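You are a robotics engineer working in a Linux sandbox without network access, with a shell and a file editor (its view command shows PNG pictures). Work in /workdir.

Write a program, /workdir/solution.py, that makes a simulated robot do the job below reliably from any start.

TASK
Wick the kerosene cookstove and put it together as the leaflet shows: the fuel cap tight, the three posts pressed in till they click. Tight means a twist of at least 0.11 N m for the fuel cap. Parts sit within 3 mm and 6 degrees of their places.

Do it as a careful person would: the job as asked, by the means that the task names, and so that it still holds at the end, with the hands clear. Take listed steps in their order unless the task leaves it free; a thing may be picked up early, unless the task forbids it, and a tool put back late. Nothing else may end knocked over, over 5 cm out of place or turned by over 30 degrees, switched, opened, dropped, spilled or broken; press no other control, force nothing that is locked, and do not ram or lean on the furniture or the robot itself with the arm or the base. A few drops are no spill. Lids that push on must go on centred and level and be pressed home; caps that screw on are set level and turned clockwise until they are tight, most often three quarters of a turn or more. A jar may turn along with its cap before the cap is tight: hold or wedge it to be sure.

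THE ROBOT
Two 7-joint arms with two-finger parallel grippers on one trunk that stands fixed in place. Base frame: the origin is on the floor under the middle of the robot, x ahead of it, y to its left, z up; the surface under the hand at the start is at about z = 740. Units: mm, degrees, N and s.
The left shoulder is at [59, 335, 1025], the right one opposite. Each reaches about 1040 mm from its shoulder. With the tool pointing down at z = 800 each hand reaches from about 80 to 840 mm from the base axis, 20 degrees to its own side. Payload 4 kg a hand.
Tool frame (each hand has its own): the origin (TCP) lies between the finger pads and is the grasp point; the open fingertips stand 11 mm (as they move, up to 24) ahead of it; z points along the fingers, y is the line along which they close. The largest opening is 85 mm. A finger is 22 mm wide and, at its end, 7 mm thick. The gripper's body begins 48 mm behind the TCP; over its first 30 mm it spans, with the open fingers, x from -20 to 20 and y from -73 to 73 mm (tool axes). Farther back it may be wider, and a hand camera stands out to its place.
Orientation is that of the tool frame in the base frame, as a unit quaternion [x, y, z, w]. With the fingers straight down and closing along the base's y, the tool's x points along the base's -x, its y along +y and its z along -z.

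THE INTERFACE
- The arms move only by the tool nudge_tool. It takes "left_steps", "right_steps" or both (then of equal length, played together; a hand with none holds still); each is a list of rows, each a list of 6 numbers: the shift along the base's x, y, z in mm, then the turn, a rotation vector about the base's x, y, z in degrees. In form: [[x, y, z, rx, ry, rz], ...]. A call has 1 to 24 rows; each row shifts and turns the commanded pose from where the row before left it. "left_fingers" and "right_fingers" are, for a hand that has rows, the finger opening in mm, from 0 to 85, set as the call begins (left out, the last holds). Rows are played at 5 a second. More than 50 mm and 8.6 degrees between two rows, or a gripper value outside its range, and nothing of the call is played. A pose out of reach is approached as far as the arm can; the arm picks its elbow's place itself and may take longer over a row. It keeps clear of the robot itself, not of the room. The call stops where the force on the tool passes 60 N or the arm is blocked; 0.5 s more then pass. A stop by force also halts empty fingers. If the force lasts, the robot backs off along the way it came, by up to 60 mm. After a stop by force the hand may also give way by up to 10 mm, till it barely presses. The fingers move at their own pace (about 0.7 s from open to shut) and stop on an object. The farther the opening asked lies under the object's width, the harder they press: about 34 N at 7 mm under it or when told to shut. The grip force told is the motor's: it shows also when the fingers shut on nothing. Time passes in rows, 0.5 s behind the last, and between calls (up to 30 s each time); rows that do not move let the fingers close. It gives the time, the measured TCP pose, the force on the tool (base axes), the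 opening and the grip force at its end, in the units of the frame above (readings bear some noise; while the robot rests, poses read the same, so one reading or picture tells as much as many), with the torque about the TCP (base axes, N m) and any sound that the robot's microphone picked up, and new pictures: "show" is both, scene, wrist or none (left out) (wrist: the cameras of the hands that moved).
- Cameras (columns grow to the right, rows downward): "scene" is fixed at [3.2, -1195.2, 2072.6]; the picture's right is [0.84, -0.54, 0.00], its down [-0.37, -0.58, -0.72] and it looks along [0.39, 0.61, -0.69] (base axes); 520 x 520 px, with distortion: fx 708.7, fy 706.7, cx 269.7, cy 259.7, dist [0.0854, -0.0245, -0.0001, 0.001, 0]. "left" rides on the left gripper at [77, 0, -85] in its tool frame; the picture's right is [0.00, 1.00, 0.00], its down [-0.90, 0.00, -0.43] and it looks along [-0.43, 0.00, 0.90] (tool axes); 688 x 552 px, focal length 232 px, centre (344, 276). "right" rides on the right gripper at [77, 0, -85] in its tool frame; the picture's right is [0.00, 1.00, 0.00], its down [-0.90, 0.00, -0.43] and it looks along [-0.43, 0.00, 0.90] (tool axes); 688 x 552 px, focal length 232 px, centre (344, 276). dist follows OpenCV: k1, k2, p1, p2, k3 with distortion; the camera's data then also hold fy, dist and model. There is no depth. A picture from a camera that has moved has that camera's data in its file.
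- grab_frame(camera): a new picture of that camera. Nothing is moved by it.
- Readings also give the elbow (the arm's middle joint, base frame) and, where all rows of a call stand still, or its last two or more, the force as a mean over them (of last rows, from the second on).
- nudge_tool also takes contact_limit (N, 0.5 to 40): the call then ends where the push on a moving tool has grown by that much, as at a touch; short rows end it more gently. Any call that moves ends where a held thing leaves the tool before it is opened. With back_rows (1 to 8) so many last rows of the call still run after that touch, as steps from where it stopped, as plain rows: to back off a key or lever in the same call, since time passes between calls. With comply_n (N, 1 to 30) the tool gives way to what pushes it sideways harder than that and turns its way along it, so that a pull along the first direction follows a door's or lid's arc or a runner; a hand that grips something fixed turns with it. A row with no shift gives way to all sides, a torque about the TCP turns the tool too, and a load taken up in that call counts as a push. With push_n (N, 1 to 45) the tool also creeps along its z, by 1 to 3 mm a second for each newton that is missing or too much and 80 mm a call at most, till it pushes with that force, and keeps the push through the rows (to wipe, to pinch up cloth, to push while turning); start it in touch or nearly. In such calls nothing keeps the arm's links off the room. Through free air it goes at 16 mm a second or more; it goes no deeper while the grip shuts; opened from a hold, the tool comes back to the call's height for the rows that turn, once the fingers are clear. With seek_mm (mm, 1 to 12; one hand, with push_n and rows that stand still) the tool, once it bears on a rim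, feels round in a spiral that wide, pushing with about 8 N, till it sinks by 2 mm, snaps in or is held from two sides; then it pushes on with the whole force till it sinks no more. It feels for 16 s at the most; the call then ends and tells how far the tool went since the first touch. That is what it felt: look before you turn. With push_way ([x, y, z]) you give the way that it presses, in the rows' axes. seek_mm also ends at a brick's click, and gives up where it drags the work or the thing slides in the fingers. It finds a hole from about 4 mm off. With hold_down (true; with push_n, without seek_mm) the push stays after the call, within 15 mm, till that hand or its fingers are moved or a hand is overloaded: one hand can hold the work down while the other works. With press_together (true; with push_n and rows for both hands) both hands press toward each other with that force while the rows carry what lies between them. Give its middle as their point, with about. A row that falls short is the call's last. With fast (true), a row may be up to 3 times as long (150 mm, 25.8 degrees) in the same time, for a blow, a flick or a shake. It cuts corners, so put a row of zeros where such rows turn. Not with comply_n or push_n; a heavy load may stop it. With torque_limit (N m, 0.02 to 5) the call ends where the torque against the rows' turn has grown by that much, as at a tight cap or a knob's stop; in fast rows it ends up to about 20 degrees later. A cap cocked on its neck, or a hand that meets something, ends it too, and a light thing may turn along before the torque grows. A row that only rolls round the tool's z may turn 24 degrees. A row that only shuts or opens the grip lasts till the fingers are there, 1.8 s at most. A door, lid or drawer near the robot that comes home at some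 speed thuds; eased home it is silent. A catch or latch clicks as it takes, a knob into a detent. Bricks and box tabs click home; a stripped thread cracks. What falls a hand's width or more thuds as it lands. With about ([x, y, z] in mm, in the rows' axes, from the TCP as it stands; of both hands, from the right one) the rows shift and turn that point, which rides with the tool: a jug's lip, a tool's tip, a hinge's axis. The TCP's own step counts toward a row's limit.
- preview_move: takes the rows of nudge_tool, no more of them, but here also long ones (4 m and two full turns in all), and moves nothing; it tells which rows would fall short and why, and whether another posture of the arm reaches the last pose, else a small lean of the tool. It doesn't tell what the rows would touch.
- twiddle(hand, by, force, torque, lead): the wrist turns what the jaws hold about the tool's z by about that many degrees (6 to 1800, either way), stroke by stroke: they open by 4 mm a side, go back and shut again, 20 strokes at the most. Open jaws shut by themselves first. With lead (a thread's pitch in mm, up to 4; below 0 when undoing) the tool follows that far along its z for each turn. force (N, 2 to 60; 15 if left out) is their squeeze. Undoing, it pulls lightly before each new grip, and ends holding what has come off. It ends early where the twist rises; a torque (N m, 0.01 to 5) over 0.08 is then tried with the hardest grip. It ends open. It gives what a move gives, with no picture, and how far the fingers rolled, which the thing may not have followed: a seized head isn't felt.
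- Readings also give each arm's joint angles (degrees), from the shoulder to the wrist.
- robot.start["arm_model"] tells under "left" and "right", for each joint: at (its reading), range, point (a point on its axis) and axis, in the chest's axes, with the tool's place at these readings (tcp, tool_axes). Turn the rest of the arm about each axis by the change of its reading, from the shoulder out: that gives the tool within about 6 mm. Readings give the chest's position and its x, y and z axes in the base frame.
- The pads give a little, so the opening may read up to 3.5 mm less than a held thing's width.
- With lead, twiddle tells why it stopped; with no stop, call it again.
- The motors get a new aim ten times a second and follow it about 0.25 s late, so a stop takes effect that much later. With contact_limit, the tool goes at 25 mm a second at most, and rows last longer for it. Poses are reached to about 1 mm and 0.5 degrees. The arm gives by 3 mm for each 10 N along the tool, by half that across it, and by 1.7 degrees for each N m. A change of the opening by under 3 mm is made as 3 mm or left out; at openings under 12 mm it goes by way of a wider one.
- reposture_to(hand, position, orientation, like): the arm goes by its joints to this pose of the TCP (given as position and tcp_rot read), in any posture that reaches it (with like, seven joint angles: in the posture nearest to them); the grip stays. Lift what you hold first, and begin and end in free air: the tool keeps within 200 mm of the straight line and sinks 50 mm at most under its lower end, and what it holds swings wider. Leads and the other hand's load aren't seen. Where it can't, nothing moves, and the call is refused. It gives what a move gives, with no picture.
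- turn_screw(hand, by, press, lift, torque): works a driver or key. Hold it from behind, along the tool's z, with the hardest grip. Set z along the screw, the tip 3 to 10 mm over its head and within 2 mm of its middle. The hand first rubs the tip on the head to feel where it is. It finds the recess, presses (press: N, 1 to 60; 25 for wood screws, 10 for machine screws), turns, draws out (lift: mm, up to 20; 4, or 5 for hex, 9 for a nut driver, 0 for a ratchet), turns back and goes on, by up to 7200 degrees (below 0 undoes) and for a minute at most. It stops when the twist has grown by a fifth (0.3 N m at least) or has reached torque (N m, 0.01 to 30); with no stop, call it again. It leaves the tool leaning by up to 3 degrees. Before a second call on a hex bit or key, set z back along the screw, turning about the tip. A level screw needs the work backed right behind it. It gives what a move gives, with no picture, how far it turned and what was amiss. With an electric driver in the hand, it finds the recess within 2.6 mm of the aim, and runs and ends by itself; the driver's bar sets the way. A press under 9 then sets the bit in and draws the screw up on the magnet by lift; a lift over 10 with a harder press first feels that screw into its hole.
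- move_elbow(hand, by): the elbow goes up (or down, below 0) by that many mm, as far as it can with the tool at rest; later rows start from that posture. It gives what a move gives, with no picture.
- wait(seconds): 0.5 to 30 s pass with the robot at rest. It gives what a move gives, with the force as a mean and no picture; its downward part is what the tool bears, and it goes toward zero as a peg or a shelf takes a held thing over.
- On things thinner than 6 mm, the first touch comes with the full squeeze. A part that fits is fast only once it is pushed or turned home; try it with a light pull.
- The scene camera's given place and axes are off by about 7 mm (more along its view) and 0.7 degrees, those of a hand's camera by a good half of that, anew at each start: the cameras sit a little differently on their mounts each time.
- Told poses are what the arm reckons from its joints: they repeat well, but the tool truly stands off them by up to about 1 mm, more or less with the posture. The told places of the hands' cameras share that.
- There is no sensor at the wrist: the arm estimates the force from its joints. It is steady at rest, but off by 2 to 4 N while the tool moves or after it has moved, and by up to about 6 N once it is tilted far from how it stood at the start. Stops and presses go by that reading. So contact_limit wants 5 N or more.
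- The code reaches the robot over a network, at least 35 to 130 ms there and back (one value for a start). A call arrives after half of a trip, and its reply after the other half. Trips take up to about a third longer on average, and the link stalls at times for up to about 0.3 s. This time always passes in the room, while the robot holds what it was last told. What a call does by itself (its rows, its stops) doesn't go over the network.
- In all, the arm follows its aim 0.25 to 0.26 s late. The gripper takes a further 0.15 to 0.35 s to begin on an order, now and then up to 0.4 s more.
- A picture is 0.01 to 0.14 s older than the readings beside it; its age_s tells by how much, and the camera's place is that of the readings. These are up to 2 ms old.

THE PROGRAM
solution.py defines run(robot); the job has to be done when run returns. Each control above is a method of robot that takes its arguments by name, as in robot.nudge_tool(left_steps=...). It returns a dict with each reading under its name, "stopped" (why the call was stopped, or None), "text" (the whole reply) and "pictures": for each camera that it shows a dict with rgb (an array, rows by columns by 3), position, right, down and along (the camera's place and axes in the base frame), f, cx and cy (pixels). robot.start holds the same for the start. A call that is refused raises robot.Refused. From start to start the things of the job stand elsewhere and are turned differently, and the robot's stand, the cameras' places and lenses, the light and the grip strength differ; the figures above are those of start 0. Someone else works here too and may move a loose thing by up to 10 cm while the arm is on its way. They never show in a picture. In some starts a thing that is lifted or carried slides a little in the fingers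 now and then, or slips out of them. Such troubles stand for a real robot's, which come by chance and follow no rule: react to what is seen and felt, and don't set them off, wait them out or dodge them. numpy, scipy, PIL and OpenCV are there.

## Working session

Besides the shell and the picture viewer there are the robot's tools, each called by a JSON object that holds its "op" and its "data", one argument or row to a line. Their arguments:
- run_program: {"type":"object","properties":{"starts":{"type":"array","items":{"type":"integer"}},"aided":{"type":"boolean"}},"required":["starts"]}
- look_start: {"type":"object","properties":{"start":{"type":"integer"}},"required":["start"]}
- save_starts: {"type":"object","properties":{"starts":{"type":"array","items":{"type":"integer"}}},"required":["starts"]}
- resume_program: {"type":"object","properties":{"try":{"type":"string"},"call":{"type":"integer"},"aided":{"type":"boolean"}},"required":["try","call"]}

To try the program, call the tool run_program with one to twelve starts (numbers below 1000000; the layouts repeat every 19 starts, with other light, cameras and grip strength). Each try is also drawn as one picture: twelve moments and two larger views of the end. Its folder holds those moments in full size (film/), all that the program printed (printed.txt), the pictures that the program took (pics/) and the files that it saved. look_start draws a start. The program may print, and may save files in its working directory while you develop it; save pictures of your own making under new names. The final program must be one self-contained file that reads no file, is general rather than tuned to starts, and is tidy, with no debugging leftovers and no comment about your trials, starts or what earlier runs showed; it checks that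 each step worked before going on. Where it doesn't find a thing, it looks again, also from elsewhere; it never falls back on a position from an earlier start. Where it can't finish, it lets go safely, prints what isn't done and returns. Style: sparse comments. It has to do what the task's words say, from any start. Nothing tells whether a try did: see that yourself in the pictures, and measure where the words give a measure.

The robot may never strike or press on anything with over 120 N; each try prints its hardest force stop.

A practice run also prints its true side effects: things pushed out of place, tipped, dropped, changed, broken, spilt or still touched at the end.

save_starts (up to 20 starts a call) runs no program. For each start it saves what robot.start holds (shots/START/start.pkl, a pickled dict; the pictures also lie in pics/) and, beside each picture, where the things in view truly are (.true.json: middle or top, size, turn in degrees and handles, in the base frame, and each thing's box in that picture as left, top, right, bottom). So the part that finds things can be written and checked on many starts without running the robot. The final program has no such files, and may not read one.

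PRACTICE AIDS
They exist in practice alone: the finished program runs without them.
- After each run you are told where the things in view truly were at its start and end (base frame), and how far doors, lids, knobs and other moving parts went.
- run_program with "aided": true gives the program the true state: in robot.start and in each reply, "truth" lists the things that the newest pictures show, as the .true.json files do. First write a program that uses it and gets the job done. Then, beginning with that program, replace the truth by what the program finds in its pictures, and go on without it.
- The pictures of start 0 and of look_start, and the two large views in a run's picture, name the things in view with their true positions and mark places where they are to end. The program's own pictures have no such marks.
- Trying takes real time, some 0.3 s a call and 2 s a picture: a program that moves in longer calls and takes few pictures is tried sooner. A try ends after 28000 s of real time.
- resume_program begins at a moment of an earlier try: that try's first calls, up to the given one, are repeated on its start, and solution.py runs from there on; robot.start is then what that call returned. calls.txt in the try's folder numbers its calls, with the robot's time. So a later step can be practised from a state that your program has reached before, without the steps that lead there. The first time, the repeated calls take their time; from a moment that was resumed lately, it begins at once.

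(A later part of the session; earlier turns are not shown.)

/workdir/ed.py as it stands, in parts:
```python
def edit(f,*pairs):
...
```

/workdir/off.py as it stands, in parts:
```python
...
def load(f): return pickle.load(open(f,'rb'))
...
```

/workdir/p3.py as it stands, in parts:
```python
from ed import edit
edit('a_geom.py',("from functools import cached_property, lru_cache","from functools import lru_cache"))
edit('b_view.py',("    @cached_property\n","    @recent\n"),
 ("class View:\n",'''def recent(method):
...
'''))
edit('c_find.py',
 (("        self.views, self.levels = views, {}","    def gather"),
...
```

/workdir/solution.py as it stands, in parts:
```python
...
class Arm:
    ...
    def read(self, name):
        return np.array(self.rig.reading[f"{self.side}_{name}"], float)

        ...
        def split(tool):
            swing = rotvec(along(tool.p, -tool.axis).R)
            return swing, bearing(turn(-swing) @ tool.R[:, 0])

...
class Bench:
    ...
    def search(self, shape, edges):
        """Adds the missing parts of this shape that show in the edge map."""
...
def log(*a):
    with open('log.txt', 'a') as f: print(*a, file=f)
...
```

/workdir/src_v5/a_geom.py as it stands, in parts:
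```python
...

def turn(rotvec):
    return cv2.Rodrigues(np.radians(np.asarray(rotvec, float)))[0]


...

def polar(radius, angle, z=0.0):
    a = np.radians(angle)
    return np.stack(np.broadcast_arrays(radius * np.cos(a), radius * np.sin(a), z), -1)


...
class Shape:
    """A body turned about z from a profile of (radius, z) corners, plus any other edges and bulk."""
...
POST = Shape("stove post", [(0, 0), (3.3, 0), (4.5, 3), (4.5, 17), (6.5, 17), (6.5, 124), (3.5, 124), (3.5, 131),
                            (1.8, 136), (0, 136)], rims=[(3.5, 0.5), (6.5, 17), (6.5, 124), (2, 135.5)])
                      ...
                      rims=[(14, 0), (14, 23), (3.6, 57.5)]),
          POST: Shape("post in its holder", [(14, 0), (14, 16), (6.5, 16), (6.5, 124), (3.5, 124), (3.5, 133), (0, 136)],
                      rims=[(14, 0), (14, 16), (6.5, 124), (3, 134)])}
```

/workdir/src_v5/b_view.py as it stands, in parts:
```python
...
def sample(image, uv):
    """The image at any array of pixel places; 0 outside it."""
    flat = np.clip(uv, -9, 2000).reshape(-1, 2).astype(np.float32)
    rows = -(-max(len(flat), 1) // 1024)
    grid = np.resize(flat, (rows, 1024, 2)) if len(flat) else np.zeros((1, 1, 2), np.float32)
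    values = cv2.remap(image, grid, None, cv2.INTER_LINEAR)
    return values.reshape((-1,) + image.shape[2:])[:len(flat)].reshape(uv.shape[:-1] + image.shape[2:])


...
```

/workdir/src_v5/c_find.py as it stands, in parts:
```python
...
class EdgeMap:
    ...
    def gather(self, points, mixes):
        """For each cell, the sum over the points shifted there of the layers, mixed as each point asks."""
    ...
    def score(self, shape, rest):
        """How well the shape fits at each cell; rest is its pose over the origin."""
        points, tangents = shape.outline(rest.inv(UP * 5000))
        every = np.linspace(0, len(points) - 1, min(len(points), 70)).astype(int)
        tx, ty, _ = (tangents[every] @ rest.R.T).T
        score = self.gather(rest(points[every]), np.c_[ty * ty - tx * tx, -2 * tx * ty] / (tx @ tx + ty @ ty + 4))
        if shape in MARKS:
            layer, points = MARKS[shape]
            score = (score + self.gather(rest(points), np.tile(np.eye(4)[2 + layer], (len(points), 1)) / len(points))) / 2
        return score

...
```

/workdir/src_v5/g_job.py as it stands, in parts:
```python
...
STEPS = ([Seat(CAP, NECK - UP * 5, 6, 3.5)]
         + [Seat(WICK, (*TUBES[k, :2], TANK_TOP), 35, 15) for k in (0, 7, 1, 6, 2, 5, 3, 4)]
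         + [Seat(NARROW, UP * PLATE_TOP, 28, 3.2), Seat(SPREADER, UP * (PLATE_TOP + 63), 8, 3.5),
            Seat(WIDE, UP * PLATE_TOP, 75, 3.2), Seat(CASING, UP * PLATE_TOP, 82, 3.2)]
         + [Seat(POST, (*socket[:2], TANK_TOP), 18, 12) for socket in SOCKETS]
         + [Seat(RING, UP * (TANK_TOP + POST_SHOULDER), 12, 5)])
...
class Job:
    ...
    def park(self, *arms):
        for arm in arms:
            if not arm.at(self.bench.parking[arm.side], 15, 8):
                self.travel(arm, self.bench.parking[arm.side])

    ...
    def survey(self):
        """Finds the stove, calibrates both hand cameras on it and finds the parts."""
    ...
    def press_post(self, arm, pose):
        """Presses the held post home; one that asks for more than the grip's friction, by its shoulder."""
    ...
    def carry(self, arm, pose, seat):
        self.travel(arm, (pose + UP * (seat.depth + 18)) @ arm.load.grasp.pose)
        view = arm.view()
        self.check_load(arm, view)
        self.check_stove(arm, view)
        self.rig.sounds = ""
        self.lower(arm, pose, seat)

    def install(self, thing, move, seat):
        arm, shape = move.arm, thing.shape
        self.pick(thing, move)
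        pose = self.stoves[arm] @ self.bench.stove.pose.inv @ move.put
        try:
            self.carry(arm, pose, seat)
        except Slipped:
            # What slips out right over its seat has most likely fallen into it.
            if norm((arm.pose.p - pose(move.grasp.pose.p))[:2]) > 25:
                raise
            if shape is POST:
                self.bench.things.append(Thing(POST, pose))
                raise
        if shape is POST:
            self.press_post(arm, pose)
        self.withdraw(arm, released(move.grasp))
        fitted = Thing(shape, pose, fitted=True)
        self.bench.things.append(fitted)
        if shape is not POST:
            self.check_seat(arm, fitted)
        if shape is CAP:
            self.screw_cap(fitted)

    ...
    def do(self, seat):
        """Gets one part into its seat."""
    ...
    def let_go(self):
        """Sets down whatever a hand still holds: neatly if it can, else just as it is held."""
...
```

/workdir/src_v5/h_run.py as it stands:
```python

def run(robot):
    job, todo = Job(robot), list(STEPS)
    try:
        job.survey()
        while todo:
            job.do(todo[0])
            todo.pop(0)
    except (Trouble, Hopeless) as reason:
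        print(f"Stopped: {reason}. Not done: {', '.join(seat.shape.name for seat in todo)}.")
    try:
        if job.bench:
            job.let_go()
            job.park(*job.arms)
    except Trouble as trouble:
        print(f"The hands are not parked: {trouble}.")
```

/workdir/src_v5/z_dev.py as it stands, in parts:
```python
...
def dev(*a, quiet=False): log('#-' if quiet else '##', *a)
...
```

```bash
cd /workdir && python - <<'E'
from ed import edit
edit('a_geom.py',
 ('''def turn(rotvec):
    return cv2.Rodrigues(np.radians(np.asarray(rotvec, float)))[0]''','''def turn(degrees):
    return cv2.Rodrigues(np.radians(np.asarray(degrees, float)))[0]'''),
 ('''def polar(radius, angle, z=0.0):
    a = np.radians(angle)''','''def polar(radius, degrees, z=0.0):
    a = np.radians(degrees)'''),
 ('''          POST: Shape("post in its holder", [(14, 0), (14, 16), (6.5, 16), (6.5, 124), (3.5, 124), (3.5, 133), (0, 136)],
''','''          POST: Shape("post in its holder",
                      [(14, 0), (14, 16), (6.5, 16), (6.5, 124), (3.5, 124), (3.5, 133), (0, 136)],
'''))
edit('b_view.py',('''    grid = np.resize(flat, (rows, 1024, 2)) if len(flat) else np.zeros((1, 1, 2), np.float32)
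    values = cv2.remap(image, grid, None''','''    places = np.resize(flat, (rows, 1024, 2)) if len(flat) else np.zeros((1, 1, 2), np.float32)
    values = cv2.remap(image, places, None'''))
edit('c_find.py',('''            score = (score + self.gather(rest(points), np.tile(np.eye(4)[2 + layer], (len(points), 1)) / len(points))) / 2
''','''            mixes = np.tile(np.eye(4)[2 + layer] / len(points), (len(points), 1))
            score = (score + self.gather(rest(points), mixes)) / 2
'''))
edit('g_job.py',('''            self.carry(arm, pose, seat)
        except Slipped:''','''            self.carry(arm, pose, seat)
            if shape is POST:
                self.press_post(arm, pose)
        except Slipped:'''),('''                raise
        if shape is POST:
            self.press_post(arm, pose)
''','''                raise
'''))
open('/workdir/src/h_run.py','w').write('''

def run(robot):
    job, todo = Job(robot), list(STEPS)
    try:
        job.survey()
        while todo:
            job.do(todo[0])
            todo.pop(0)
    except Exception as reason:
        print(f"Stopped: {reason}. Not done: {', '.join(seat.shape.name for seat in todo)}.")
    if job.bench:
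        try:
            job.let_go()
            job.park(*job.arms)
        except Exception as reason:
            print(f"The hands are not parked: {reason}.")
''')
E
cat > build.sh <<'E'
#!/bin/bash
# build.sh [extra dev files]; no args = final (dev(...) lines stripped)
cd /workdir
if [ $# -eq 0 ]; then cat src/[a-y]_*.py | sed '/^\s*dev(/d' > solution.py; else (cat src/[a-y]_*.py | sed 's/^    except Exception as reason:/    except (Trouble, Hopeless) as reason:/'; cat src/z_dev.py $(for f in "$@"; do [ -f $f ] && echo $f; done)) > solution.py; fi
python -c "import ast;ast.parse(open('solution.py').read())" && wc -l solution.py
E
./build.sh; awk 'length>120{print FILENAME": "FNR": "length}' solution.py; grep -n 'dev\|versus\|fmt\|truth' solution.py; python -m pyflakes solution.py 2>&1 | head; python - <<'E'
import ast,re,collections
src=open('/workdir/solution.py').read(); t=ast.parse(src)
words=collections.Counter(re.findall(r'[A-Za-z_]\w*',src))
for n in ast.walk(t):
    if isinstance(n,(ast.FunctionDef,ast.ClassDef)) and words[n.name]<2: print('unused',n.name)
    if isinstance(n,ast.FunctionDef):
        st={x.id for x in ast.walk(n) if isinstance(x,ast.Name) and isinstance(x.ctx,ast.Store)}|{a.arg for a in n.args.args}
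        ld={x.id for x in ast.walk(n) if isinstance(x,ast.Name) and isinstance(x.ctx,ast.Load)}
        if st-ld-{'_','self'}: print(n.name,'unused locals',st-ld)
for n in t.body:
    if isinstance(n,ast.Assign):
        for x in ast.walk(n):
            if isinstance(x,ast.Name) and isinstance(x.ctx,ast.Store) and words[x.id]<2: print('unused const',x.id)
E
```

```text
1618 solution.py
python3.13: No module named pyflakes
unused __call__
unused __matmul__
unused __add__
unused __sub__
```

```bash
cd /workdir && ./build.sh dev; free -m | head -2; du -sh runs; df -h /workdir | tail -1
```

```text
1672 solution.py
               total        used        free      shared  buff/cache   available
Mem:            3984         385        3413          13         422        3599
5.2G	runs
/dev/vda        252G  6.8G   75G   9% /
```

{"op": "run_program", "data": {
  "starts": [81,82,111,120,121,122,123,124,125],
  "aided": true
}}

```text
start 81: the program ran to its end; ended at 671 s after 413 calls; force stops 0; side effects: none; picture: runs/026_start81/film.png
truly, at the start (base frame, mm): cotton wick middle [595.0, 255.0, 781.0], turned -90.0 degrees; cotton wick middle [595.0, 303.0, 781.0], turned -90.0 degrees; cotton wick middle [595.0, 351.0, 781.0], turned -90.0 degrees; cotton wick middle [595.0, 399.0, 781.0], turned -90.0 degrees; cotton wick middle [547.0, 255.0, 781.0], turned -90.0 degrees; cotton wick middle [547.0, 303.0, 781.0], turned -90.0 degrees; cotton wick middle [547.0, 351.0, 781.0], turned -90.0 degrees; cotton wick middle [547.0, 399.0, 781.0], turned -90.0 degrees; narrow flame sleeve middle [461.0, -84.0, 767.0], turned -86.0 degrees; flame spreader middle [570.0, -319.0, 761.0], turned 137.0 degrees; wide flame sleeve middle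 [803.0, -283.0, 793.0], turned 159.0 degrees; burner casing middle [778.0, -105.0, 799.0], turned -90.0 degrees; pot ring middle [722.0, 361.0, 764.0], turned 89.0 degrees; fuel cap middle [683.0, -156.0, 761.0], turned 133.0 degrees; stove post middle [565.0, -70.0, 820.0], turned -90.0 degrees; stove post middle [565.0, -130.0, 820.0], turned -90.0 degrees
truly, at the end (base frame, mm): narrow flame sleeve middle [675.0, 90.0, 877.0], turned 45.0 degrees; flame spreader middle [675.0, 91.0, 917.0], turned -89.0 degrees; wide flame sleeve middle [674.0, 91.0, 883.0], turned 174.0 degrees; pot ring middle [722.0, 361.0, 764.0], turned 89.0 degrees; fuel cap middle [584.0, 90.0, 834.0], turned -93.0 degrees; stove post middle [565.0, -70.0, 820.0], turned -90.0 degrees; stove post middle [564.0, -130.0, 820.0], turned -87.0 degrees; stove post middle [564.0, -190.0, 820.0], turned -92.0 degrees
the burner casing slipped out of the hand; trying again
Stopped: the burner casing is not to be found. Not done: burner casing, stove post, stove post, stove post, pot ring.

start 82: the program ran to its end; ended at 803 s after 509 calls; force stops 0; side effects: none; picture: runs/026_start82/film.png
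truly, at the start (base frame, mm): cotton wick middle [545.0, 155.0, 781.0], turned -90.0 degrees; cotton wick middle [545.0, 203.0, 781.0], turned -90.0 degrees; cotton wick middle [545.0, 251.0, 781.0], turned -90.0 degrees; cotton wick middle [545.0, 299.0, 781.0], turned -90.0 degrees; cotton wick middle [497.0, 155.0, 781.0], turned -90.0 degrees; cotton wick middle [497.0, 203.0, 781.0], turned -90.0 degrees; cotton wick middle [497.0, 251.0, 781.0], turned -90.0 degrees; cotton wick middle [497.0, 299.0, 781.0], turned -90.0 degrees; narrow flame sleeve middle [625.0, -258.0, 787.0], turned 0.0 degrees; flame spreader middle [557.0, -346.0, 764.0], turned 2.0 degrees; wide flame sleeve middle [766.0, -411.0, 789.0], turned 79.0 degrees; burner casing middle [728.0, -205.0, 799.0], turned -90.0 degrees; pot ring middle [685.0, 250.0, 764.0], turned -90.0 degrees; fuel cap middle [514.0, -457.0, 749.0], turned -7.0 degrees; stove post middle [515.0, -170.0, 820.0], turned -90.0 degrees; stove post middle [515.0, -230.0, 820.0], turned -90.0 degrees
truly, at the end (base frame, mm): cotton wick middle [625.0, -46.0, 841.0], turned 0.0 degrees; narrow flame sleeve middle [625.0, -10.0, 877.0], turned 54.0 degrees; flame spreader middle [625.0, -10.0, 917.0], turned -96.0 degrees; wide flame sleeve middle [624.0, -11.0, 883.0], turned 179.0 degrees; burner casing middle [625.0, -10.0, 889.0], turned -22.0 degrees; pot ring middle [626.0, -10.0, 949.0], turned -90.0 degrees; fuel cap middle [535.0, -10.0, 834.0], turned -120.0 degrees; stove post middle [708.0, -10.0, 881.0], turned -150.0 degrees; stove post middle [584.0, 62.0, 881.0], turned -56.0 degrees; stove post middle [584.0, -82.0, 881.0], turned -133.0 degrees
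the narrow flame sleeve slipped out of the hand; trying again
the flame spreader slipped out of the hand; trying again

start 111: the program ran to its end; ended at 703 s after 442 calls; force stops 0; side effects: none; picture: runs/026_start111/film.png
truly, at the start (base frame, mm): cotton wick middle [545.0, 155.0, 781.0], turned -90.0 degrees; cotton wick middle [545.0, 203.0, 781.0], turned -90.0 degrees; cotton wick middle [545.0, 251.0, 781.0], turned -90.0 degrees; cotton wick middle [545.0, 299.0, 781.0], turned -90.0 degrees; cotton wick middle [497.0, 155.0, 781.0], turned -90.0 degrees; cotton wick middle [497.0, 203.0, 781.0], turned -90.0 degrees; cotton wick middle [497.0, 251.0, 781.0], turned -90.0 degrees; cotton wick middle [497.0, 299.0, 781.0], turned -90.0 degrees; narrow flame sleeve middle [506.0, -375.0, 787.0], turned 89.0 degrees; flame spreader middle [643.0, -320.0, 764.0], turned 96.0 degrees; wide flame sleeve middle [764.0, -337.0, 793.0], turned -18.0 degrees; burner casing middle [728.0, -205.0, 799.0], turned -90.0 degrees; pot ring middle [685.0, 250.0, 764.0], turned -90.0 degrees; fuel cap middle [608.0, -422.0, 755.0], turned 175.0 degrees; stove post middle [515.0, -170.0, 820.0], turned -90.0 degrees; stove post middle [515.0, -230.0, 820.0], turned -90.0 degrees
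truly, at the end (base frame, mm): narrow flame sleeve middle [625.0, -10.0, 877.0], turned 44.0 degrees; flame spreader middle [626.0, -10.0, 917.0], turned 50.0 degrees; wide flame sleeve middle [626.0, -10.0, 883.0], turned 8.0 degrees; burner casing middle [625.0, -10.0, 889.0], turned -84.0 degrees; pot ring middle [625.0, -11.0, 949.0], turned -90.0 degrees; fuel cap middle [535.0, -10.0, 834.0], turned 84.0 degrees; stove post middle [708.0, -10.0, 881.0], turned -150.0 degrees; stove post middle [583.0, 62.0, 881.0], turned -58.0 degrees; stove post middle [583.0, -82.0, 881.0], turned -133.0 degrees

start 120: the program ran to its end; ended at 771 s after 509 calls; force stops 0; side effects: none; picture: runs/026_start120/film.png
truly, at the start (base frame, mm): cotton wick middle [545.0, 155.0, 781.0], turned -90.0 degrees; cotton wick middle [545.0, 203.0, 781.0], turned -90.0 degrees; cotton wick middle [545.0, 251.0, 781.0], turned -90.0 degrees; cotton wick middle [545.0, 299.0, 781.0], turned -90.0 degrees; cotton wick middle [497.0, 155.0, 781.0], turned -90.0 degrees; cotton wick middle [497.0, 203.0, 781.0], turned -90.0 degrees; cotton wick middle [497.0, 251.0, 781.0], turned -90.0 degrees; cotton wick middle [497.0, 299.0, 781.0], turned -90.0 degrees; narrow flame sleeve middle [625.0, -258.0, 787.0], turned 0.0 degrees; flame spreader middle [557.0, -346.0, 764.0], turned 2.0 degrees; wide flame sleeve middle [766.0, -411.0, 789.0], turned 79.0 degrees; burner casing middle [728.0, -205.0, 799.0], turned -90.0 degrees; pot ring middle [685.0, 250.0, 764.0], turned -90.0 degrees; fuel cap middle [514.0, -457.0, 749.0], turned -7.0 degrees; stove post middle [515.0, -170.0, 820.0], turned -90.0 degrees; stove post middle [515.0, -230.0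, 820.0], turned -90.0 degrees
truly, at the end (base frame, mm): narrow flame sleeve middle [625.0, -10.0, 877.0], turned -45.0 degrees; flame spreader middle [625.0, -10.0, 917.0], turned -44.0 degrees; wide flame sleeve middle [624.0, -11.0, 883.0], turned 138.0 degrees; burner casing middle [625.0, -10.0, 889.0], turned 10.0 degrees; pot ring middle [625.0, -10.0, 949.0], turned -90.0 degrees; fuel cap middle [535.0, -9.0, 834.0], turned -136.0 degrees; stove post middle [708.0, -10.0, 881.0], turned -150.0 degrees; stove post middle [584.0, 62.0, 881.0], turned -56.0 degrees; stove post middle [583.0, -81.0, 881.0], turned -133.0 degrees
the fuel cap is not where it was; trying again

start 121: the program ran to its end; ended at 677 s after 439 calls; force stops 0; side effects: none; picture: runs/026_start121/film.png
truly, at the start (base frame, mm): cotton wick middle [545.0, 155.0, 781.0], turned -90.0 degrees; cotton wick middle [545.0, 203.0, 781.0], turned -90.0 degrees; cotton wick middle [545.0, 251.0, 781.0], turned -90.0 degrees; cotton wick middle [545.0, 299.0, 781.0], turned -90.0 degrees; cotton wick middle [497.0, 155.0, 781.0], turned -90.0 degrees; cotton wick middle [497.0, 203.0, 781.0], turned -90.0 degrees; cotton wick middle [497.0, 251.0, 781.0], turned -90.0 degrees; cotton wick middle [497.0, 299.0, 781.0], turned -90.0 degrees; narrow flame sleeve middle [612.0, -374.0, 787.0], turned -3.0 degrees; flame spreader middle [488.0, -367.0, 764.0], turned -42.0 degrees; wide flame sleeve middle [772.0, -357.0, 793.0], turned -115.0 degrees; burner casing middle [728.0, -205.0, 799.0], turned -90.0 degrees; pot ring middle [730.0, 318.0, 764.0], turned 87.0 degrees; fuel cap middle [459.0, -193.0, 756.0], turned -178.0 degrees; stove post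 middle [515.0, -170.0, 820.0], turned -90.0 degrees; stove post middle [515.0, -230.0, 820.0], turned -90.0 degrees
truly, at the end (base frame, mm): narrow flame sleeve middle [625.0, -10.0, 877.0], turned 72.0 degrees; flame spreader middle [625.0, -10.0, 917.0], turned -42.0 degrees; wide flame sleeve middle [626.0, -11.0, 883.0], turned -71.0 degrees; burner casing middle [625.0, -10.0, 889.0], turned -64.0 degrees; pot ring middle [625.0, -10.0, 949.0], turned 30.0 degrees; fuel cap middle [535.0, -10.0, 834.0], turned 180.0 degrees; stove post middle [708.0, -10.0, 881.0], turned -150.0 degrees; stove post middle [583.0, 62.0, 881.0], turned -57.0 degrees; stove post middle [583.0, -82.0, 881.0], turned -134.0 degrees

start 122: the program ran to its end; ended at 712 s after 445 calls; force stops 0; side effects: none; picture: runs/026_start122/film.png
truly, at the start (base frame, mm): cotton wick middle [595.0, 255.0, 781.0], turned -90.0 degrees; cotton wick middle [595.0, 303.0, 781.0], turned -90.0 degrees; cotton wick middle [595.0, 351.0, 781.0], turned -90.0 degrees; cotton wick middle [595.0, 399.0, 781.0], turned -90.0 degrees; cotton wick middle [547.0, 255.0, 781.0], turned -90.0 degrees; cotton wick middle [547.0, 303.0, 781.0], turned -90.0 degrees; cotton wick middle [547.0, 351.0, 781.0], turned -90.0 degrees; cotton wick middle [547.0, 399.0, 781.0], turned -90.0 degrees; narrow flame sleeve middle [499.0, 177.0, 782.0], turned 23.0 degrees; flame spreader middle [543.0, -286.0, 764.0], turned -42.0 degrees; wide flame sleeve middle [799.0, -268.0, 793.0], turned 149.0 degrees; burner casing middle [778.0, -105.0, 799.0], turned -90.0 degrees; pot ring middle [735.0, 350.0, 764.0], turned -90.0 degrees; fuel cap middle [633.0, -211.0, 761.0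], turned -25.0 degrees; stove post middle [565.0, -70.0, 820.0], turned -90.0 degrees; stove post middle [565.0, -130.0, 820.0], turned -90.0 degrees
truly, at the end (base frame, mm): narrow flame sleeve middle [675.0, 90.0, 877.0], turned -99.0 degrees; flame spreader middle [676.0, 90.0, 917.0], turned -71.0 degrees; wide flame sleeve middle [674.0, 91.0, 883.0], turned 161.0 degrees; burner casing middle [674.0, 90.0, 889.0], turned -42.0 degrees; pot ring middle [675.0, 90.0, 949.0], turned 150.0 degrees; fuel cap middle [585.0, 90.0, 834.0], turned 80.0 degrees; stove post middle [758.0, 90.0, 881.0], turned -15.0 degrees; stove post middle [633.0, 162.0, 881.0], turned -46.0 degrees; stove post middle [633.0, 18.0, 881.0], turned -30.0 degrees
the wide flame sleeve slipped out of the hand; trying again

start 123: the program ran to its end; ended at 675 s after 428 calls; force stops 0; side effects: none; picture: runs/026_start123/film.png
truly, at the start (base frame, mm): cotton wick middle [545.0, 155.0, 781.0], turned -90.0 degrees; cotton wick middle [545.0, 203.0, 781.0], turned -90.0 degrees; cotton wick middle [545.0, 251.0, 781.0], turned -90.0 degrees; cotton wick middle [545.0, 299.0, 781.0], turned -90.0 degrees; cotton wick middle [497.0, 155.0, 781.0], turned -90.0 degrees; cotton wick middle [497.0, 203.0, 781.0], turned -90.0 degrees; cotton wick middle [497.0, 251.0, 781.0], turned -90.0 degrees; cotton wick middle [497.0, 299.0, 781.0], turned -90.0 degrees; narrow flame sleeve middle [615.0, -190.0, 787.0], turned -90.0 degrees; flame spreader middle [610.0, -280.0, 764.0], turned -90.0 degrees; wide flame sleeve middle [779.0, -381.0, 791.0], turned 106.0 degrees; burner casing middle [728.0, -205.0, 799.0], turned -90.0 degrees; pot ring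 middle [685.0, 250.0, 764.0], turned -90.0 degrees; fuel cap middle [531.0, -357.0, 761.0], turned -55.0 degrees; stove post middle [515.0, -170.0, 820.0], turned -90.0 degrees; stove post middle [515.0, -230.0, 820.0], turned -90.0 degrees
truly, at the end (base frame, mm): narrow flame sleeve middle [625.0, -10.0, 877.0], turned -30.0 degrees; flame spreader middle [625.0, -10.0, 917.0], turned -9.0 degrees; wide flame sleeve middle [624.0, -9.0, 883.0], turned 164.0 degrees; burner casing middle [625.0, -10.0, 889.0], turned -1.0 degrees; pot ring middle [625.0, -10.0, 949.0], turned -90.0 degrees; fuel cap middle [535.0, -9.0, 834.0], turned 79.0 degrees; stove post middle [708.0, -10.0, 881.0], turned -150.0 degrees; stove post middle [583.0, 62.0, 881.0], turned -59.0 degrees; stove post middle [583.0, -81.0, 881.0], turned -133.0 degrees

start 124: the program ran to its end; ended at 766 s after 482 calls; force stops 0; side effects: none; picture: runs/026_start124/film.png
truly, at the start (base frame, mm): cotton wick middle [645.0, 55.0, 781.0], turned -90.0 degrees; cotton wick middle [645.0, 103.0, 781.0], turned -90.0 degrees; cotton wick middle [645.0, 151.0, 781.0], turned -90.0 degrees; cotton wick middle [645.0, 199.0, 781.0], turned -90.0 degrees; cotton wick middle [597.0, 55.0, 781.0], turned -90.0 degrees; cotton wick middle [597.0, 103.0, 781.0], turned -90.0 degrees; cotton wick middle [597.0, 151.0, 781.0], turned -90.0 degrees; cotton wick middle [597.0, 199.0, 781.0], turned -90.0 degrees; narrow flame sleeve middle [684.0, -298.0, 787.0], turned -170.0 degrees; flame spreader middle [556.0, -160.0, 760.0], turned 92.0 degrees; wide flame sleeve middle [791.0, -490.0, 793.0], turned 6.0 degrees; burner casing middle [828.0, -305.0, 799.0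], turned -90.0 degrees; pot ring middle [785.0, 150.0, 764.0], turned -90.0 degrees; fuel cap middle [651.0, -499.0, 761.0], turned 107.0 degrees; stove post middle [615.0, -270.0, 820.0], turned -90.0 degrees; stove post middle [615.0, -330.0, 820.0], turned -90.0 degrees
truly, at the end (base frame, mm): cotton wick middle [725.0, -146.0, 841.0], turned -149.0 degrees; cotton wick middle [699.0, -136.0, 841.0], turned -45.0 degrees; cotton wick middle [689.0, -109.0, 841.0], turned 164.0 degrees; cotton wick middle [700.0, -84.0, 841.0], turned -136.0 degrees; flame spreader middle [726.0, -110.0, 917.0], turned -178.0 degrees; wide flame sleeve middle [725.0, -110.0, 883.0], turned 36.0 degrees; burner casing middle [725.0, -110.0, 889.0], turned -75.0 degrees; pot ring middle [725.0, -110.0, 949.0], turned -90.0 degrees; fuel cap middle [635.0, -109.0, 834.0], turned -26.0 degrees; stove post middle [808.0, -110.0, 881.0], turned -28.0 degrees; stove post middle [684.0, -38.0, 881.0], turned -58.0 degrees; stove post middle [683.0, -181.0, 881.0], turned -121.0 degrees
the fuel cap is not where it was; trying again

start 125: the program ran to its end; ended at 1148 s after 615 calls; force stops 0; side effects: none; picture: runs/026_start125/film.png
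truly, at the start (base frame, mm): cotton wick middle [595.0, 105.0, 781.0], turned -90.0 degrees; cotton wick middle [595.0, 153.0, 781.0], turned -90.0 degrees; cotton wick middle [595.0, 201.0, 781.0], turned -90.0 degrees; cotton wick middle [595.0, 249.0, 781.0], turned -90.0 degrees; cotton wick middle [547.0, 105.0, 781.0], turned -90.0 degrees; cotton wick middle [547.0, 153.0, 781.0], turned -90.0 degrees; cotton wick middle [547.0, 201.0, 781.0], turned -90.0 degrees; cotton wick middle [547.0, 249.0, 781.0], turned -90.0 degrees; narrow flame sleeve middle [652.0, -317.0, 787.0], turned 8.0 degrees; flame spreader middle [559.0, -417.0, 764.0], turned -137.0 degrees; wide flame sleeve middle [748.0, -457.0, 793.0], turned -177.0 degrees; burner casing middle [778.0, -255.0, 799.0], turned -90.0 degrees; pot ring middle [735.0, 200.0, 764.0], turned -90.0 degrees; fuel cap middle [509.0, -335.0, 756.0], turned -149.0 degrees; stove post middle [565.0, -220.0, 820.0], turned -90.0 degrees; stove post middle [565.0, -280.0, 820.0], turned -90.0 degrees
truly, at the end (base frame, mm): cotton wick middle [701.0, -85.0, 841.0], turned -89.0 degrees; cotton wick middle [675.0, -96.0, 841.0], turned -14.0 degrees; cotton wick middle [672.0, 85.0, 756.0], turned -44.0 degrees; cotton wick middle [649.0, -35.0, 841.0], turned -121.0 degrees; cotton wick middle [711.0, -60.0, 841.0], turned -165.0 degrees; cotton wick middle [700.0, -34.0, 841.0], turned 163.0 degrees; cotton wick middle [675.0, -24.0, 841.0], turned -44.0 degrees; cotton wick middle [650.0, -85.0, 841.0], turned -15.0 degrees; narrow flame sleeve middle [652.0, -317.0, 787.0], turned 8.0 degrees; flame spreader middle [559.0, -417.0, 764.0], turned -137.0 degrees; wide flame sleeve middle [748.0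, -457.0, 793.0], turned -177.0 degrees; burner casing middle [778.0, -255.0, 799.0], turned -90.0 degrees; pot ring middle [735.0, 200.0, 764.0], turned -90.0 degrees; fuel cap middle [585.0, -60.0, 834.0], turned 38.0 degrees; stove post middle [565.0, -220.0, 820.0], turned -90.0 degrees; stove post middle [565.0, -280.0, 820.0], turned -90.0 degrees
the wick slipped out of the hand; trying again
the wick is out of reach; trying again
the wick is out of reach; trying again
the wick is out of reach; trying again
the wick is out of reach; trying again
the wick is out of reach; trying again
the fingers missed the wick; trying again
the wick is out of reach; trying again
the fingers missed the wick; trying again
the wick is not where it was; trying again
the wick is out of reach; trying again
the wick is out of reach; trying again
Stopped: the wick is not to be found. Not done: wick, narrow flame sleeve, flame spreader, wide flame sleeve, burner casing, stove post, stove post, stove post, pot ring.
```

```bash
cd /workdir; cat lg.sh calls.sh vw.py tw.py; for s in 81 125; do echo == $s; grep -n 'leaves\|left the\|slip\|thud\|Stopped\|stopped' runs/026_start$s/log.txt | grep -v 'contact\|touch' | cut -c1-330 | head -8; done
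```

```text
#!/bin/bash
# lg.sh run [from-regex] : dev notes, wicks left out
grep '^##\|^view' runs/$1/log.txt | awk '/^view/{v=$2;next}{print v, $0}' | sed -n "/${2:-plan}/,\$p" | sed 's/## //; s/flame sleeve//; s/  */ /g; s/\[ /[/g' | cut -c1-${W:-150}
#!/bin/bash
# calls.sh run viewA viewB
sed -n "/^view $2 /,/^view $3 /p" runs/$1/log.txt | grep -v '^## \(load\|stove\)' | sed "s/{'contact_limit': 7.0}/CL/; s/ ([0-9.]*)//; s/ T \[[^]]*\]//; s/ q \[[^]]*\]//; s/nudge //; s/(.* hand): //; s/_fingers//; s/, / /g" | cut -c1-${W:-110}
import sys
from PIL import Image
import numpy as np
# vw.py run:n[:x0,y0,x1,y1] ...
ims=[]
for a in sys.argv[1:]:
    p=a.split(':'); im=Image.open(f'/workdir/runs/{p[0]}/v{int(p[1]):03d}.png'); box=tuple(map(int,p[2].split(','))) if len(p)>2 else (174,130,514,470)
    im=Image.fromarray((255*(np.array(im)/255.)**.75).astype(np.uint8)).crop(box); S=440/im.height; ims.append(im.resize((int(im.width*S),440),Image.BICUBIC))
c=3; rows=[ims[i:i+c] for i in range(0,len(ims),c)]
M=Image.new('RGB',(max(sum(i.width for i in r) for r in rows),440*len(rows)))
for j,r in enumerate(rows):
    x=0
    for i in r: M.paste(i,(x,440*j)); x+=i.width
M.save('/workdir/v/a.png')
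import pickle,sys,numpy as np
# tw.py run n name : truth of a kind at view n
d=pickle.load(open(f'runs/{sys.argv[1]}/v{int(sys.argv[2]):03d}.pkl','rb'))
for t in d['truth']:
    if sys.argv[3] in t['name']: print({k:v for k,v in t.items() if k not in ('box','name','size')})
== 81
258:129 nudge l 6 {'torque_limit': 0.42} t 224.8 (5.5) [585.4, 89.8, 856.2] F [-0.3, 1.1, -0.3] T [-0.23, 0.07, -0.15] o 29.6 q [23, 46, -1, 72, 1, 61, -39] ['stopped in row 3 (left hand): the torque grew by the amount asked; the commanded pose is now the measured one']
747:352 nudge r 8  t 579.7 (3.2) [709.5, -50.8, 1066.9] F [0.5, -0.4, 1.8] T [0.01, 0.31, 0.01] o 0.0 q [35, 38, 11, 54, 10, 62, -37] ['stopped in row 5 (right hand): the held thing left the tool; the commanded pose is now the measured one']
== 125
259:129 nudge r 6 {'torque_limit': 0.42} t 225.6 (7.1) [585.7, -59.4, 856.0] F [-0.8, -0.1, -0.5] T [-0.2, -0.03, -0.07] o 29.6 q [29, 47, 4, 69, -3, 62, -23] ['stopped in row 4 (right hand): the torque grew by the amount asked; the commanded pose is now the measured one']
511:245 nudge l 12  t 409.8 (3.6) [617.3, 60.4, 980.3] F [0.8, 1.1, 0.7] T [-0.17, 0.14, 0.02] o 0.0 q [33, 38, 8, 64, 1, 67, -36] ['heard: thud', 'stopped in row 6 (left hand): the held thing left the tool; the commanded pose is now the measured one']
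```

View /workdir/runs/026_start81/film.png

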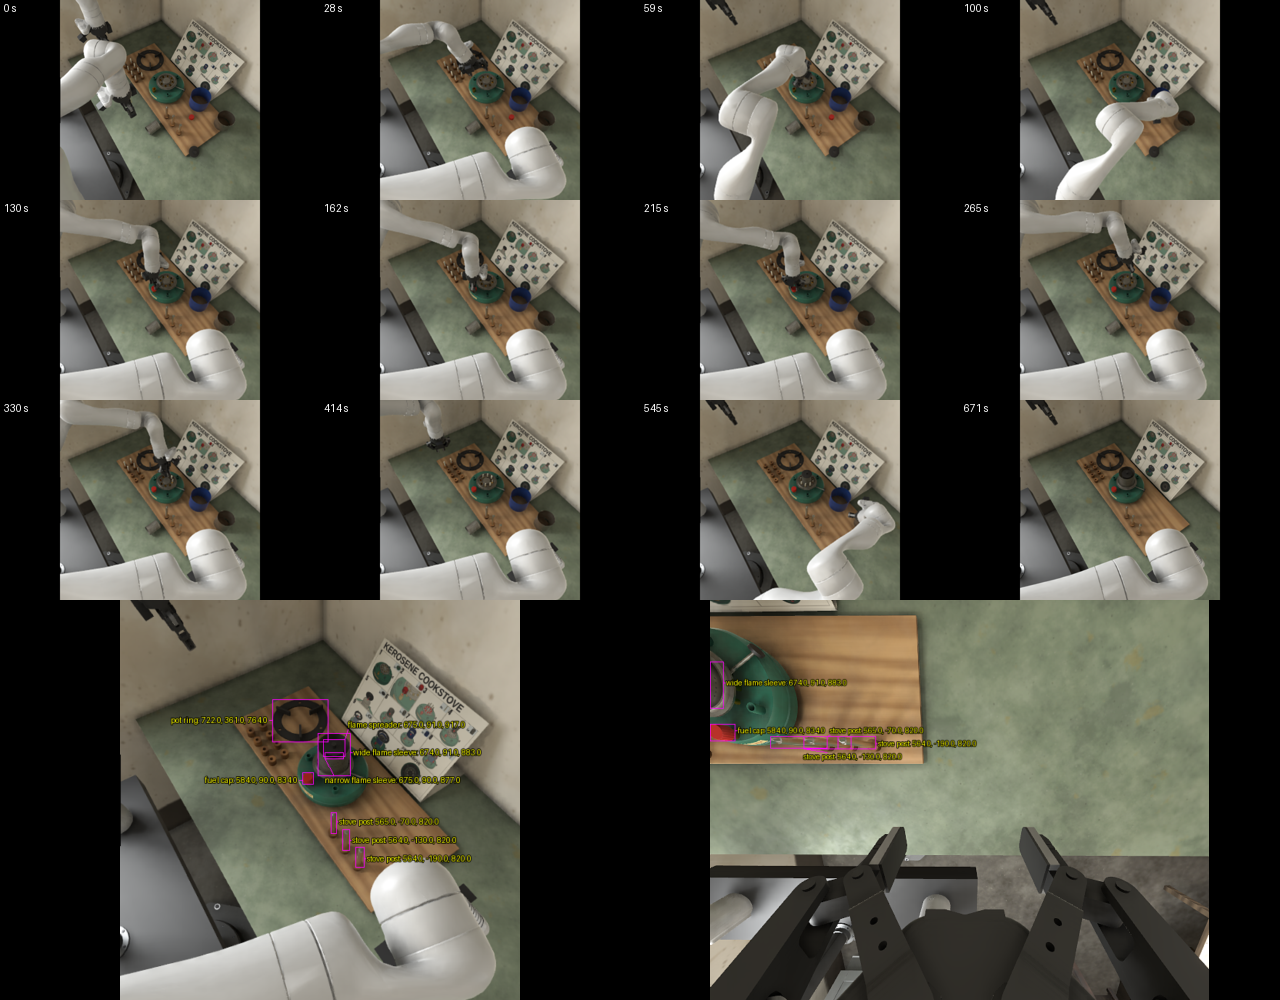

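```bash
cd /workdir && sed -n '735,765p' runs/026_start81/log.txt | grep -v '^#-' | sed -E 's/ T \[[^]]*\]//; s/ q \[[^]]*\]//' | cut -c1-200; python - <<'E'
import pickle,glob
for f in sorted(glob.glob('runs/026_start81/v*.pkl'))[-30:]:
    d=pickle.load(open(f,'rb'))
    c=[(t['centre'],t['tilt']) for t in d['truth'] if 'casing' in t['name']]
    print(f[-8:-4],d['side'][0],d['p'].round().astype(int),c)
E
```

```text
346 nudge r 3  t 570.8 (1.3) [716.7, -135.0, 906.6] F [1.2, -1.5, 1.2] o 20.0 
view 57 right
## again burner casing 0.76 [-0.3  0.7  0. ] err[0.3 0.8 0.1] tilt 0.0/0
348 nudge r 1  t 571.9 (0.8) [720.7, -136.7, 900.8] F [0.3, -1.0, 1.2] o 20.0 
349 nudge r 12 {'contact_limit': 7.0} t 574.9 (2.3) [742.4, -148.8, 861.5] F [1.2, -1.5, 0.8] o 20.0 
350 nudge r 1 {'right_fingers': 0.0} t 576.3 (4.4) [741.9, -148.6, 861.4] F [0.5, -1.6, 1.4] o 2.0 
351 nudge r 6  t 578.2 (4.0) [741.1, -148.9, 1064.1] F [1.0, -1.5, -0.1] o 2.4 
352 nudge r 8  t 579.7 (3.2) [709.5, -50.8, 1066.9] F [0.5, -0.4, 1.8] o 0.0 ['stopped in row 5 (right hand): the held thing left the tool; the commanded pose is now the measured one']
353 nudge r 2 {'right_fingers': 85.0} t 581.2 (3.3) [732.6, 2.1, 1020.2] F [1.8, -1.0, 1.1] o 85.2 
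354 nudge r 1 {'right_fingers': 85.0} t 582.0 (1.0) [732.6, 2.1, 1020.3] F [1.8, -1.0, 1.4] o 85.2 
view 58 right
356 nudge r 3 {'right_fingers': 85.0} t 584.1 (2.3) [627.6, 2.0, 1019.4] F [1.1, 0.0, 1.9] o 85.2 
view 59 right
358 nudge r 3 {'right_fingers': 85.0} t 585.4 (1.1) [626.6, -103.0, 1020.3] F [0.0, -1.0, 2.5] o 85.2 
view 60 right
360 nudge r 3 {'right_fingers': 85.0} t 587.5 (2.1) [732.3, -103.7, 1020.4] F [1.4, -0.7, 1.0] o 85.2 
view 61 right
## search burner casing [0.28 0.15 0.1 ]
362 nudge r 11  t 592.7 (3.6) [470.7, -409.4, 1099.6] F [0.5, 0.0, 1.9] o 85.2 
v049 l [668  86 946] [([778.0, -105.0, 799.0], 0)]
v050 l [669  86 961] [([778.0, -105.0, 799.0], 0)]
v051 r [ 570 -320  844] [([778.0, -105.0, 799.0], 0)]
v052 r [669  85 968] [([778.0, -105.0, 799.0], 0)]
v053 r [ 669   85 1004] [([778.0, -105.0, 799.0], 0)]
v054 r [ 750 -273  901] [([778.0, -105.0, 799.0], 0)]
v055 r [ 632  106 1035] [([778.0, -105.0, 799.0], 0)]
v056 r [ 633  106 1002] [([778.0, -105.0, 799.0], 0)]
v057 r [ 717 -135  907] [([778.0, -105.0, 799.0], 0)]
v058 r [ 733    2 1020] [([586.0, -988.0, 798.0], 90)]
v059 r [ 628    2 1019] [([565.0, -1613.0, 798.0], 90)]
v060 r [ 627 -103 1020] [([561.0, -1618.0, 798.0], 90)]
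v061 r [ 732 -104 1020] [([561.0, -1618.0, 798.0], 90)]
v062 l [ 645  290 1020] [([561.0, -1618.0, 798.0], 90)]
v063 l [ 645  490 1020] [([561.0, -1618.0, 798.0], 90)]
v064 l [ 476  490 1020] [([561.0, -1618.0, 798.0], 90)]
v065 l [ 474  291 1020] [([561.0, -1618.0, 798.0], 90)]
v066 r [ 644 -110 1019] [([561.0, -1618.0, 798.0], 90)]
v067 r [ 645 -308 1019] [([561.0, -1618.0, 798.0], 90)]
v068 r [ 476 -310 1019] [([561.0, -1618.0, 798.0], 90)]
v069 r [ 475 -110 1020] [([561.0, -1618.0, 798.0], 90)]
v070 l [ 601  238 1020] [([561.0, -1618.0, 798.0], 90)]
v071 l [ 425   91 1020] [([561.0, -1618.0, 798.0], 90)]
v072 l [ 602  -57 1020] [([561.0, -1618.0, 798.0], 90)]
v073 r [ 785 -329 1020] [([561.0, -1618.0, 798.0], 90)]
v074 r [ 720 -252 1020] [([561.0, -1618.0, 798.0], 90)]
v075 r [ 721 -406 1020] [([561.0, -1618.0, 798.0], 90)]
v076 l [ 785  421 1019] [([561.0, -1618.0, 798.0], 90)]
v077 l [ 720  498 1020] [([561.0, -1618.0, 798.0], 90)]
v078 l [ 720  342 1019] [([561.0, -1618.0, 798.0], 90)]
```

```bash
cd /workdir && sed -n '500,$p' runs/026_start125/log.txt | grep '^##\|^view\|thud' | awk '/^view/{v=$2;next}{print v, $0}' | cut -c1-170 | head -50; python - <<'E'
import pickle,glob
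last=None
for f in sorted(glob.glob('runs/026_start125/v*.pkl'))[35:]:
    d=pickle.load(open(f,'rb'))
    c=[(t['centre'],t['tilt']) for t in d['truth'] if 'wick' in t['name'] and 'cotton' in t['name'] and t['tilt']>10]
    if c and c!=last: print(f[-8:-4],d['side'][0],d['p'].round().astype(int),c); last=c
E
```

```text
 245 nudge l 12  t 409.8 (3.6) [617.3, 60.4, 980.3] F [0.8, 1.1, 0.7] T [-0.17, 0.14, 0.02] o 0.0 q [33, 38, 8, 64, 1, 67, -36] ['heard: thud', 'stopped in row 6 (left ha
43 ## search wick [0.74 0.74 0.37]
43 ## plan wick ('left', 1.0, 28)
44 ## again wick in its holder 0.63 [-0.1  0.9  0. ] err[-0.6  0.2  0. ] tilt 0.0/0
45 ## load wick nominal err[ 0.6 -0.3 -0.4] tilt 0.0/1
45 ## stove 0.80/162 [ 0.1 -0.2  0. ]
45 ## lower wick [0. 0. 0.] [ 0.4 -0.6  0.2]
46 ## plan wick ('left', 0.8, 28)
47 ## again wick in its holder 0.61 [0.5 0.5 0. ] err[-0.2 -0.2  0. ] tilt 0.0/0
48 ## load wick nominal err[-1.  -0.6 -0.2] tilt 0.1/1
48 ## stove 0.85/128 [-0.  -0.5  0. ]
48 ## lower wick [0. 0. 0.] [-0.2 -0.8 -0.7]
49 ## plan wick None
53 ## search wick [0.78 0.78 0.78 0.39 0.24]
53 ## plan wick None
57 ## search wick [0.81 0.81 0.8 ]
61 ## search wick [0.75 0.75 0.75 0.26 0.24 0.17]
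65 ## search wick [0.38 0.38 0.21]
65 ## plan wick None
69 ## search wick [0.82 0.82 0.82]
73 ## search wick [0.78 0.78 0.78 0.3  0.25 0.16]
77 ## search wick [0.29 0.29]
80 ## search wick [0.7  0.5  0.4  0.4  0.36 0.32]
80 ## plan wick None
84 ## search wick [0.79 0.79 0.79 0.36]
88 ## search wick [0.77 0.77 0.77 0.28 0.26]
92 ## search wick [0.33 0.3  0.19 0.18]
95 ## search wick [0.71 0.71 0.71 0.52 0.31 0.23]
95 ## plan wick None
99 ## search wick [0.37 0.21]
103 ## search wick [0.8  0.8  0.8  0.27 0.23 0.2 ]
107 ## search wick [0.26 0.22]
110 ## search wick [0.68 0.39 0.35 0.32 0.23]
110 ## plan wick ('right', 0.9, 15)
111 ## again wick 0.56 [-0.5 -2.1  0. ] err[-4.8 -4.  25. ] tilt 0.0/90
115 ## search wick [0.71 0.3 ]
119 ## search wick [0.78 0.78 0.78 0.43 0.3  0.3 ]
119 ## plan wick None
123 ## search wick [0.8  0.39]
123 ## plan wick ('left', 0.7, 28)
124 ## again wick 0.56 [1.  1.3 0. ] err[ 9.5 10.8 25. ] tilt 0.0/90
128 ## search wick [0.78 0.42]
128 ## plan wick ('left', 1.1, 15)
129 ## again wick 0.27 [-0.5 -0.8  0. ] err[11.  11.5 25. ] tilt 0.0/90
133 ## search wick [0.42]
137 ## search wick [0.75 0.74 0.74 0.4  0.29 0.22]
137 ## plan wick None
141 ## search wick [0.83 0.4 ]
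145 ## search wick [0.75 0.75 0.74 0.3  0.23 0.2 ]
149 ## search wick [0.42 0.42 0.23]
v040 l [ 640  114 1020] [([672.0, 85.0, 756.0], 90)]
```

```bash
cd /workdir && python - <<'E'
import glob,re,os
tot=0;n=0
for d in sorted(glob.glob('runs/0*_start*')):
    if not os.path.exists(d+'/log.txt') or 'x_drop' in open(d+'/solution.py').read() or 'random' in open(d+'/solution.py').read(): continue
    L=open(d+'/log.txt').read().split('\n')
    if len(L)<400: continue
    tot+=1; has=False
    calls=[l for l in L if re.match(r'\d+ nudge',l) or l.startswith('## plan') or l.startswith('## detour')]
    for i,l in enumerate(calls):
        if 'held thing left' in l:
            has=True
            j=i
            while j>0 and not re.search(r"_fingers': 0.0",calls[j]): j-=1
            k=j
            while k>0 and not calls[k].startswith('##'): k-=1
            f=lambda s:(float(re.search(r' t ([\d.]+)',s)[1]),eval(re.search(r'\) (\[[^]]*\])',s)[1]))
            (t0,p0),(t1,p1)=f(calls[j]),f(l)
            print(d[5:],calls[k][3:45],'calls after grip',i-j,'dt %.1f'%(t1-t0),[round(a-b) for a,b in zip(p1,p0)],'thud' in l)
    n+=has
print(n,tot)
E
```

```text
017_start52 plan flame spreader ('right', 0.2, 15) calls after grip 1 dt 1.8 [0, 0, 179] True
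017_start52 plan stove post ('right', 0.4, 15) calls after grip 1 dt 1.5 [-1, 1, 133] False
017_start52 plan stove post ('right', 0.4, 0) calls after grip 1 dt 1.4 [-1, 0, 124] False
026_start122 plan wide flame sleeve ('right', 1.7, 26) calls after grip 1 dt 1.3 [0, 0, 115] False
026_start125 plan wick ('left', 0.4, 15) calls after grip 2 dt 3.9 [26, -137, 161] True
026_start81 plan burner casing ('right', 1.3, 32) calls after grip 2 dt 3.4 [-32, 98, 206] False
026_start82 plan narrow flame sleeve ('right', 2.2, 15 calls after grip 2 dt 3.5 [-1, 154, 161] True
026_start82 plan flame spreader ('right', 0.4, 15) calls after grip 2 dt 3.5 [40, 204, 185] True
5 38
```

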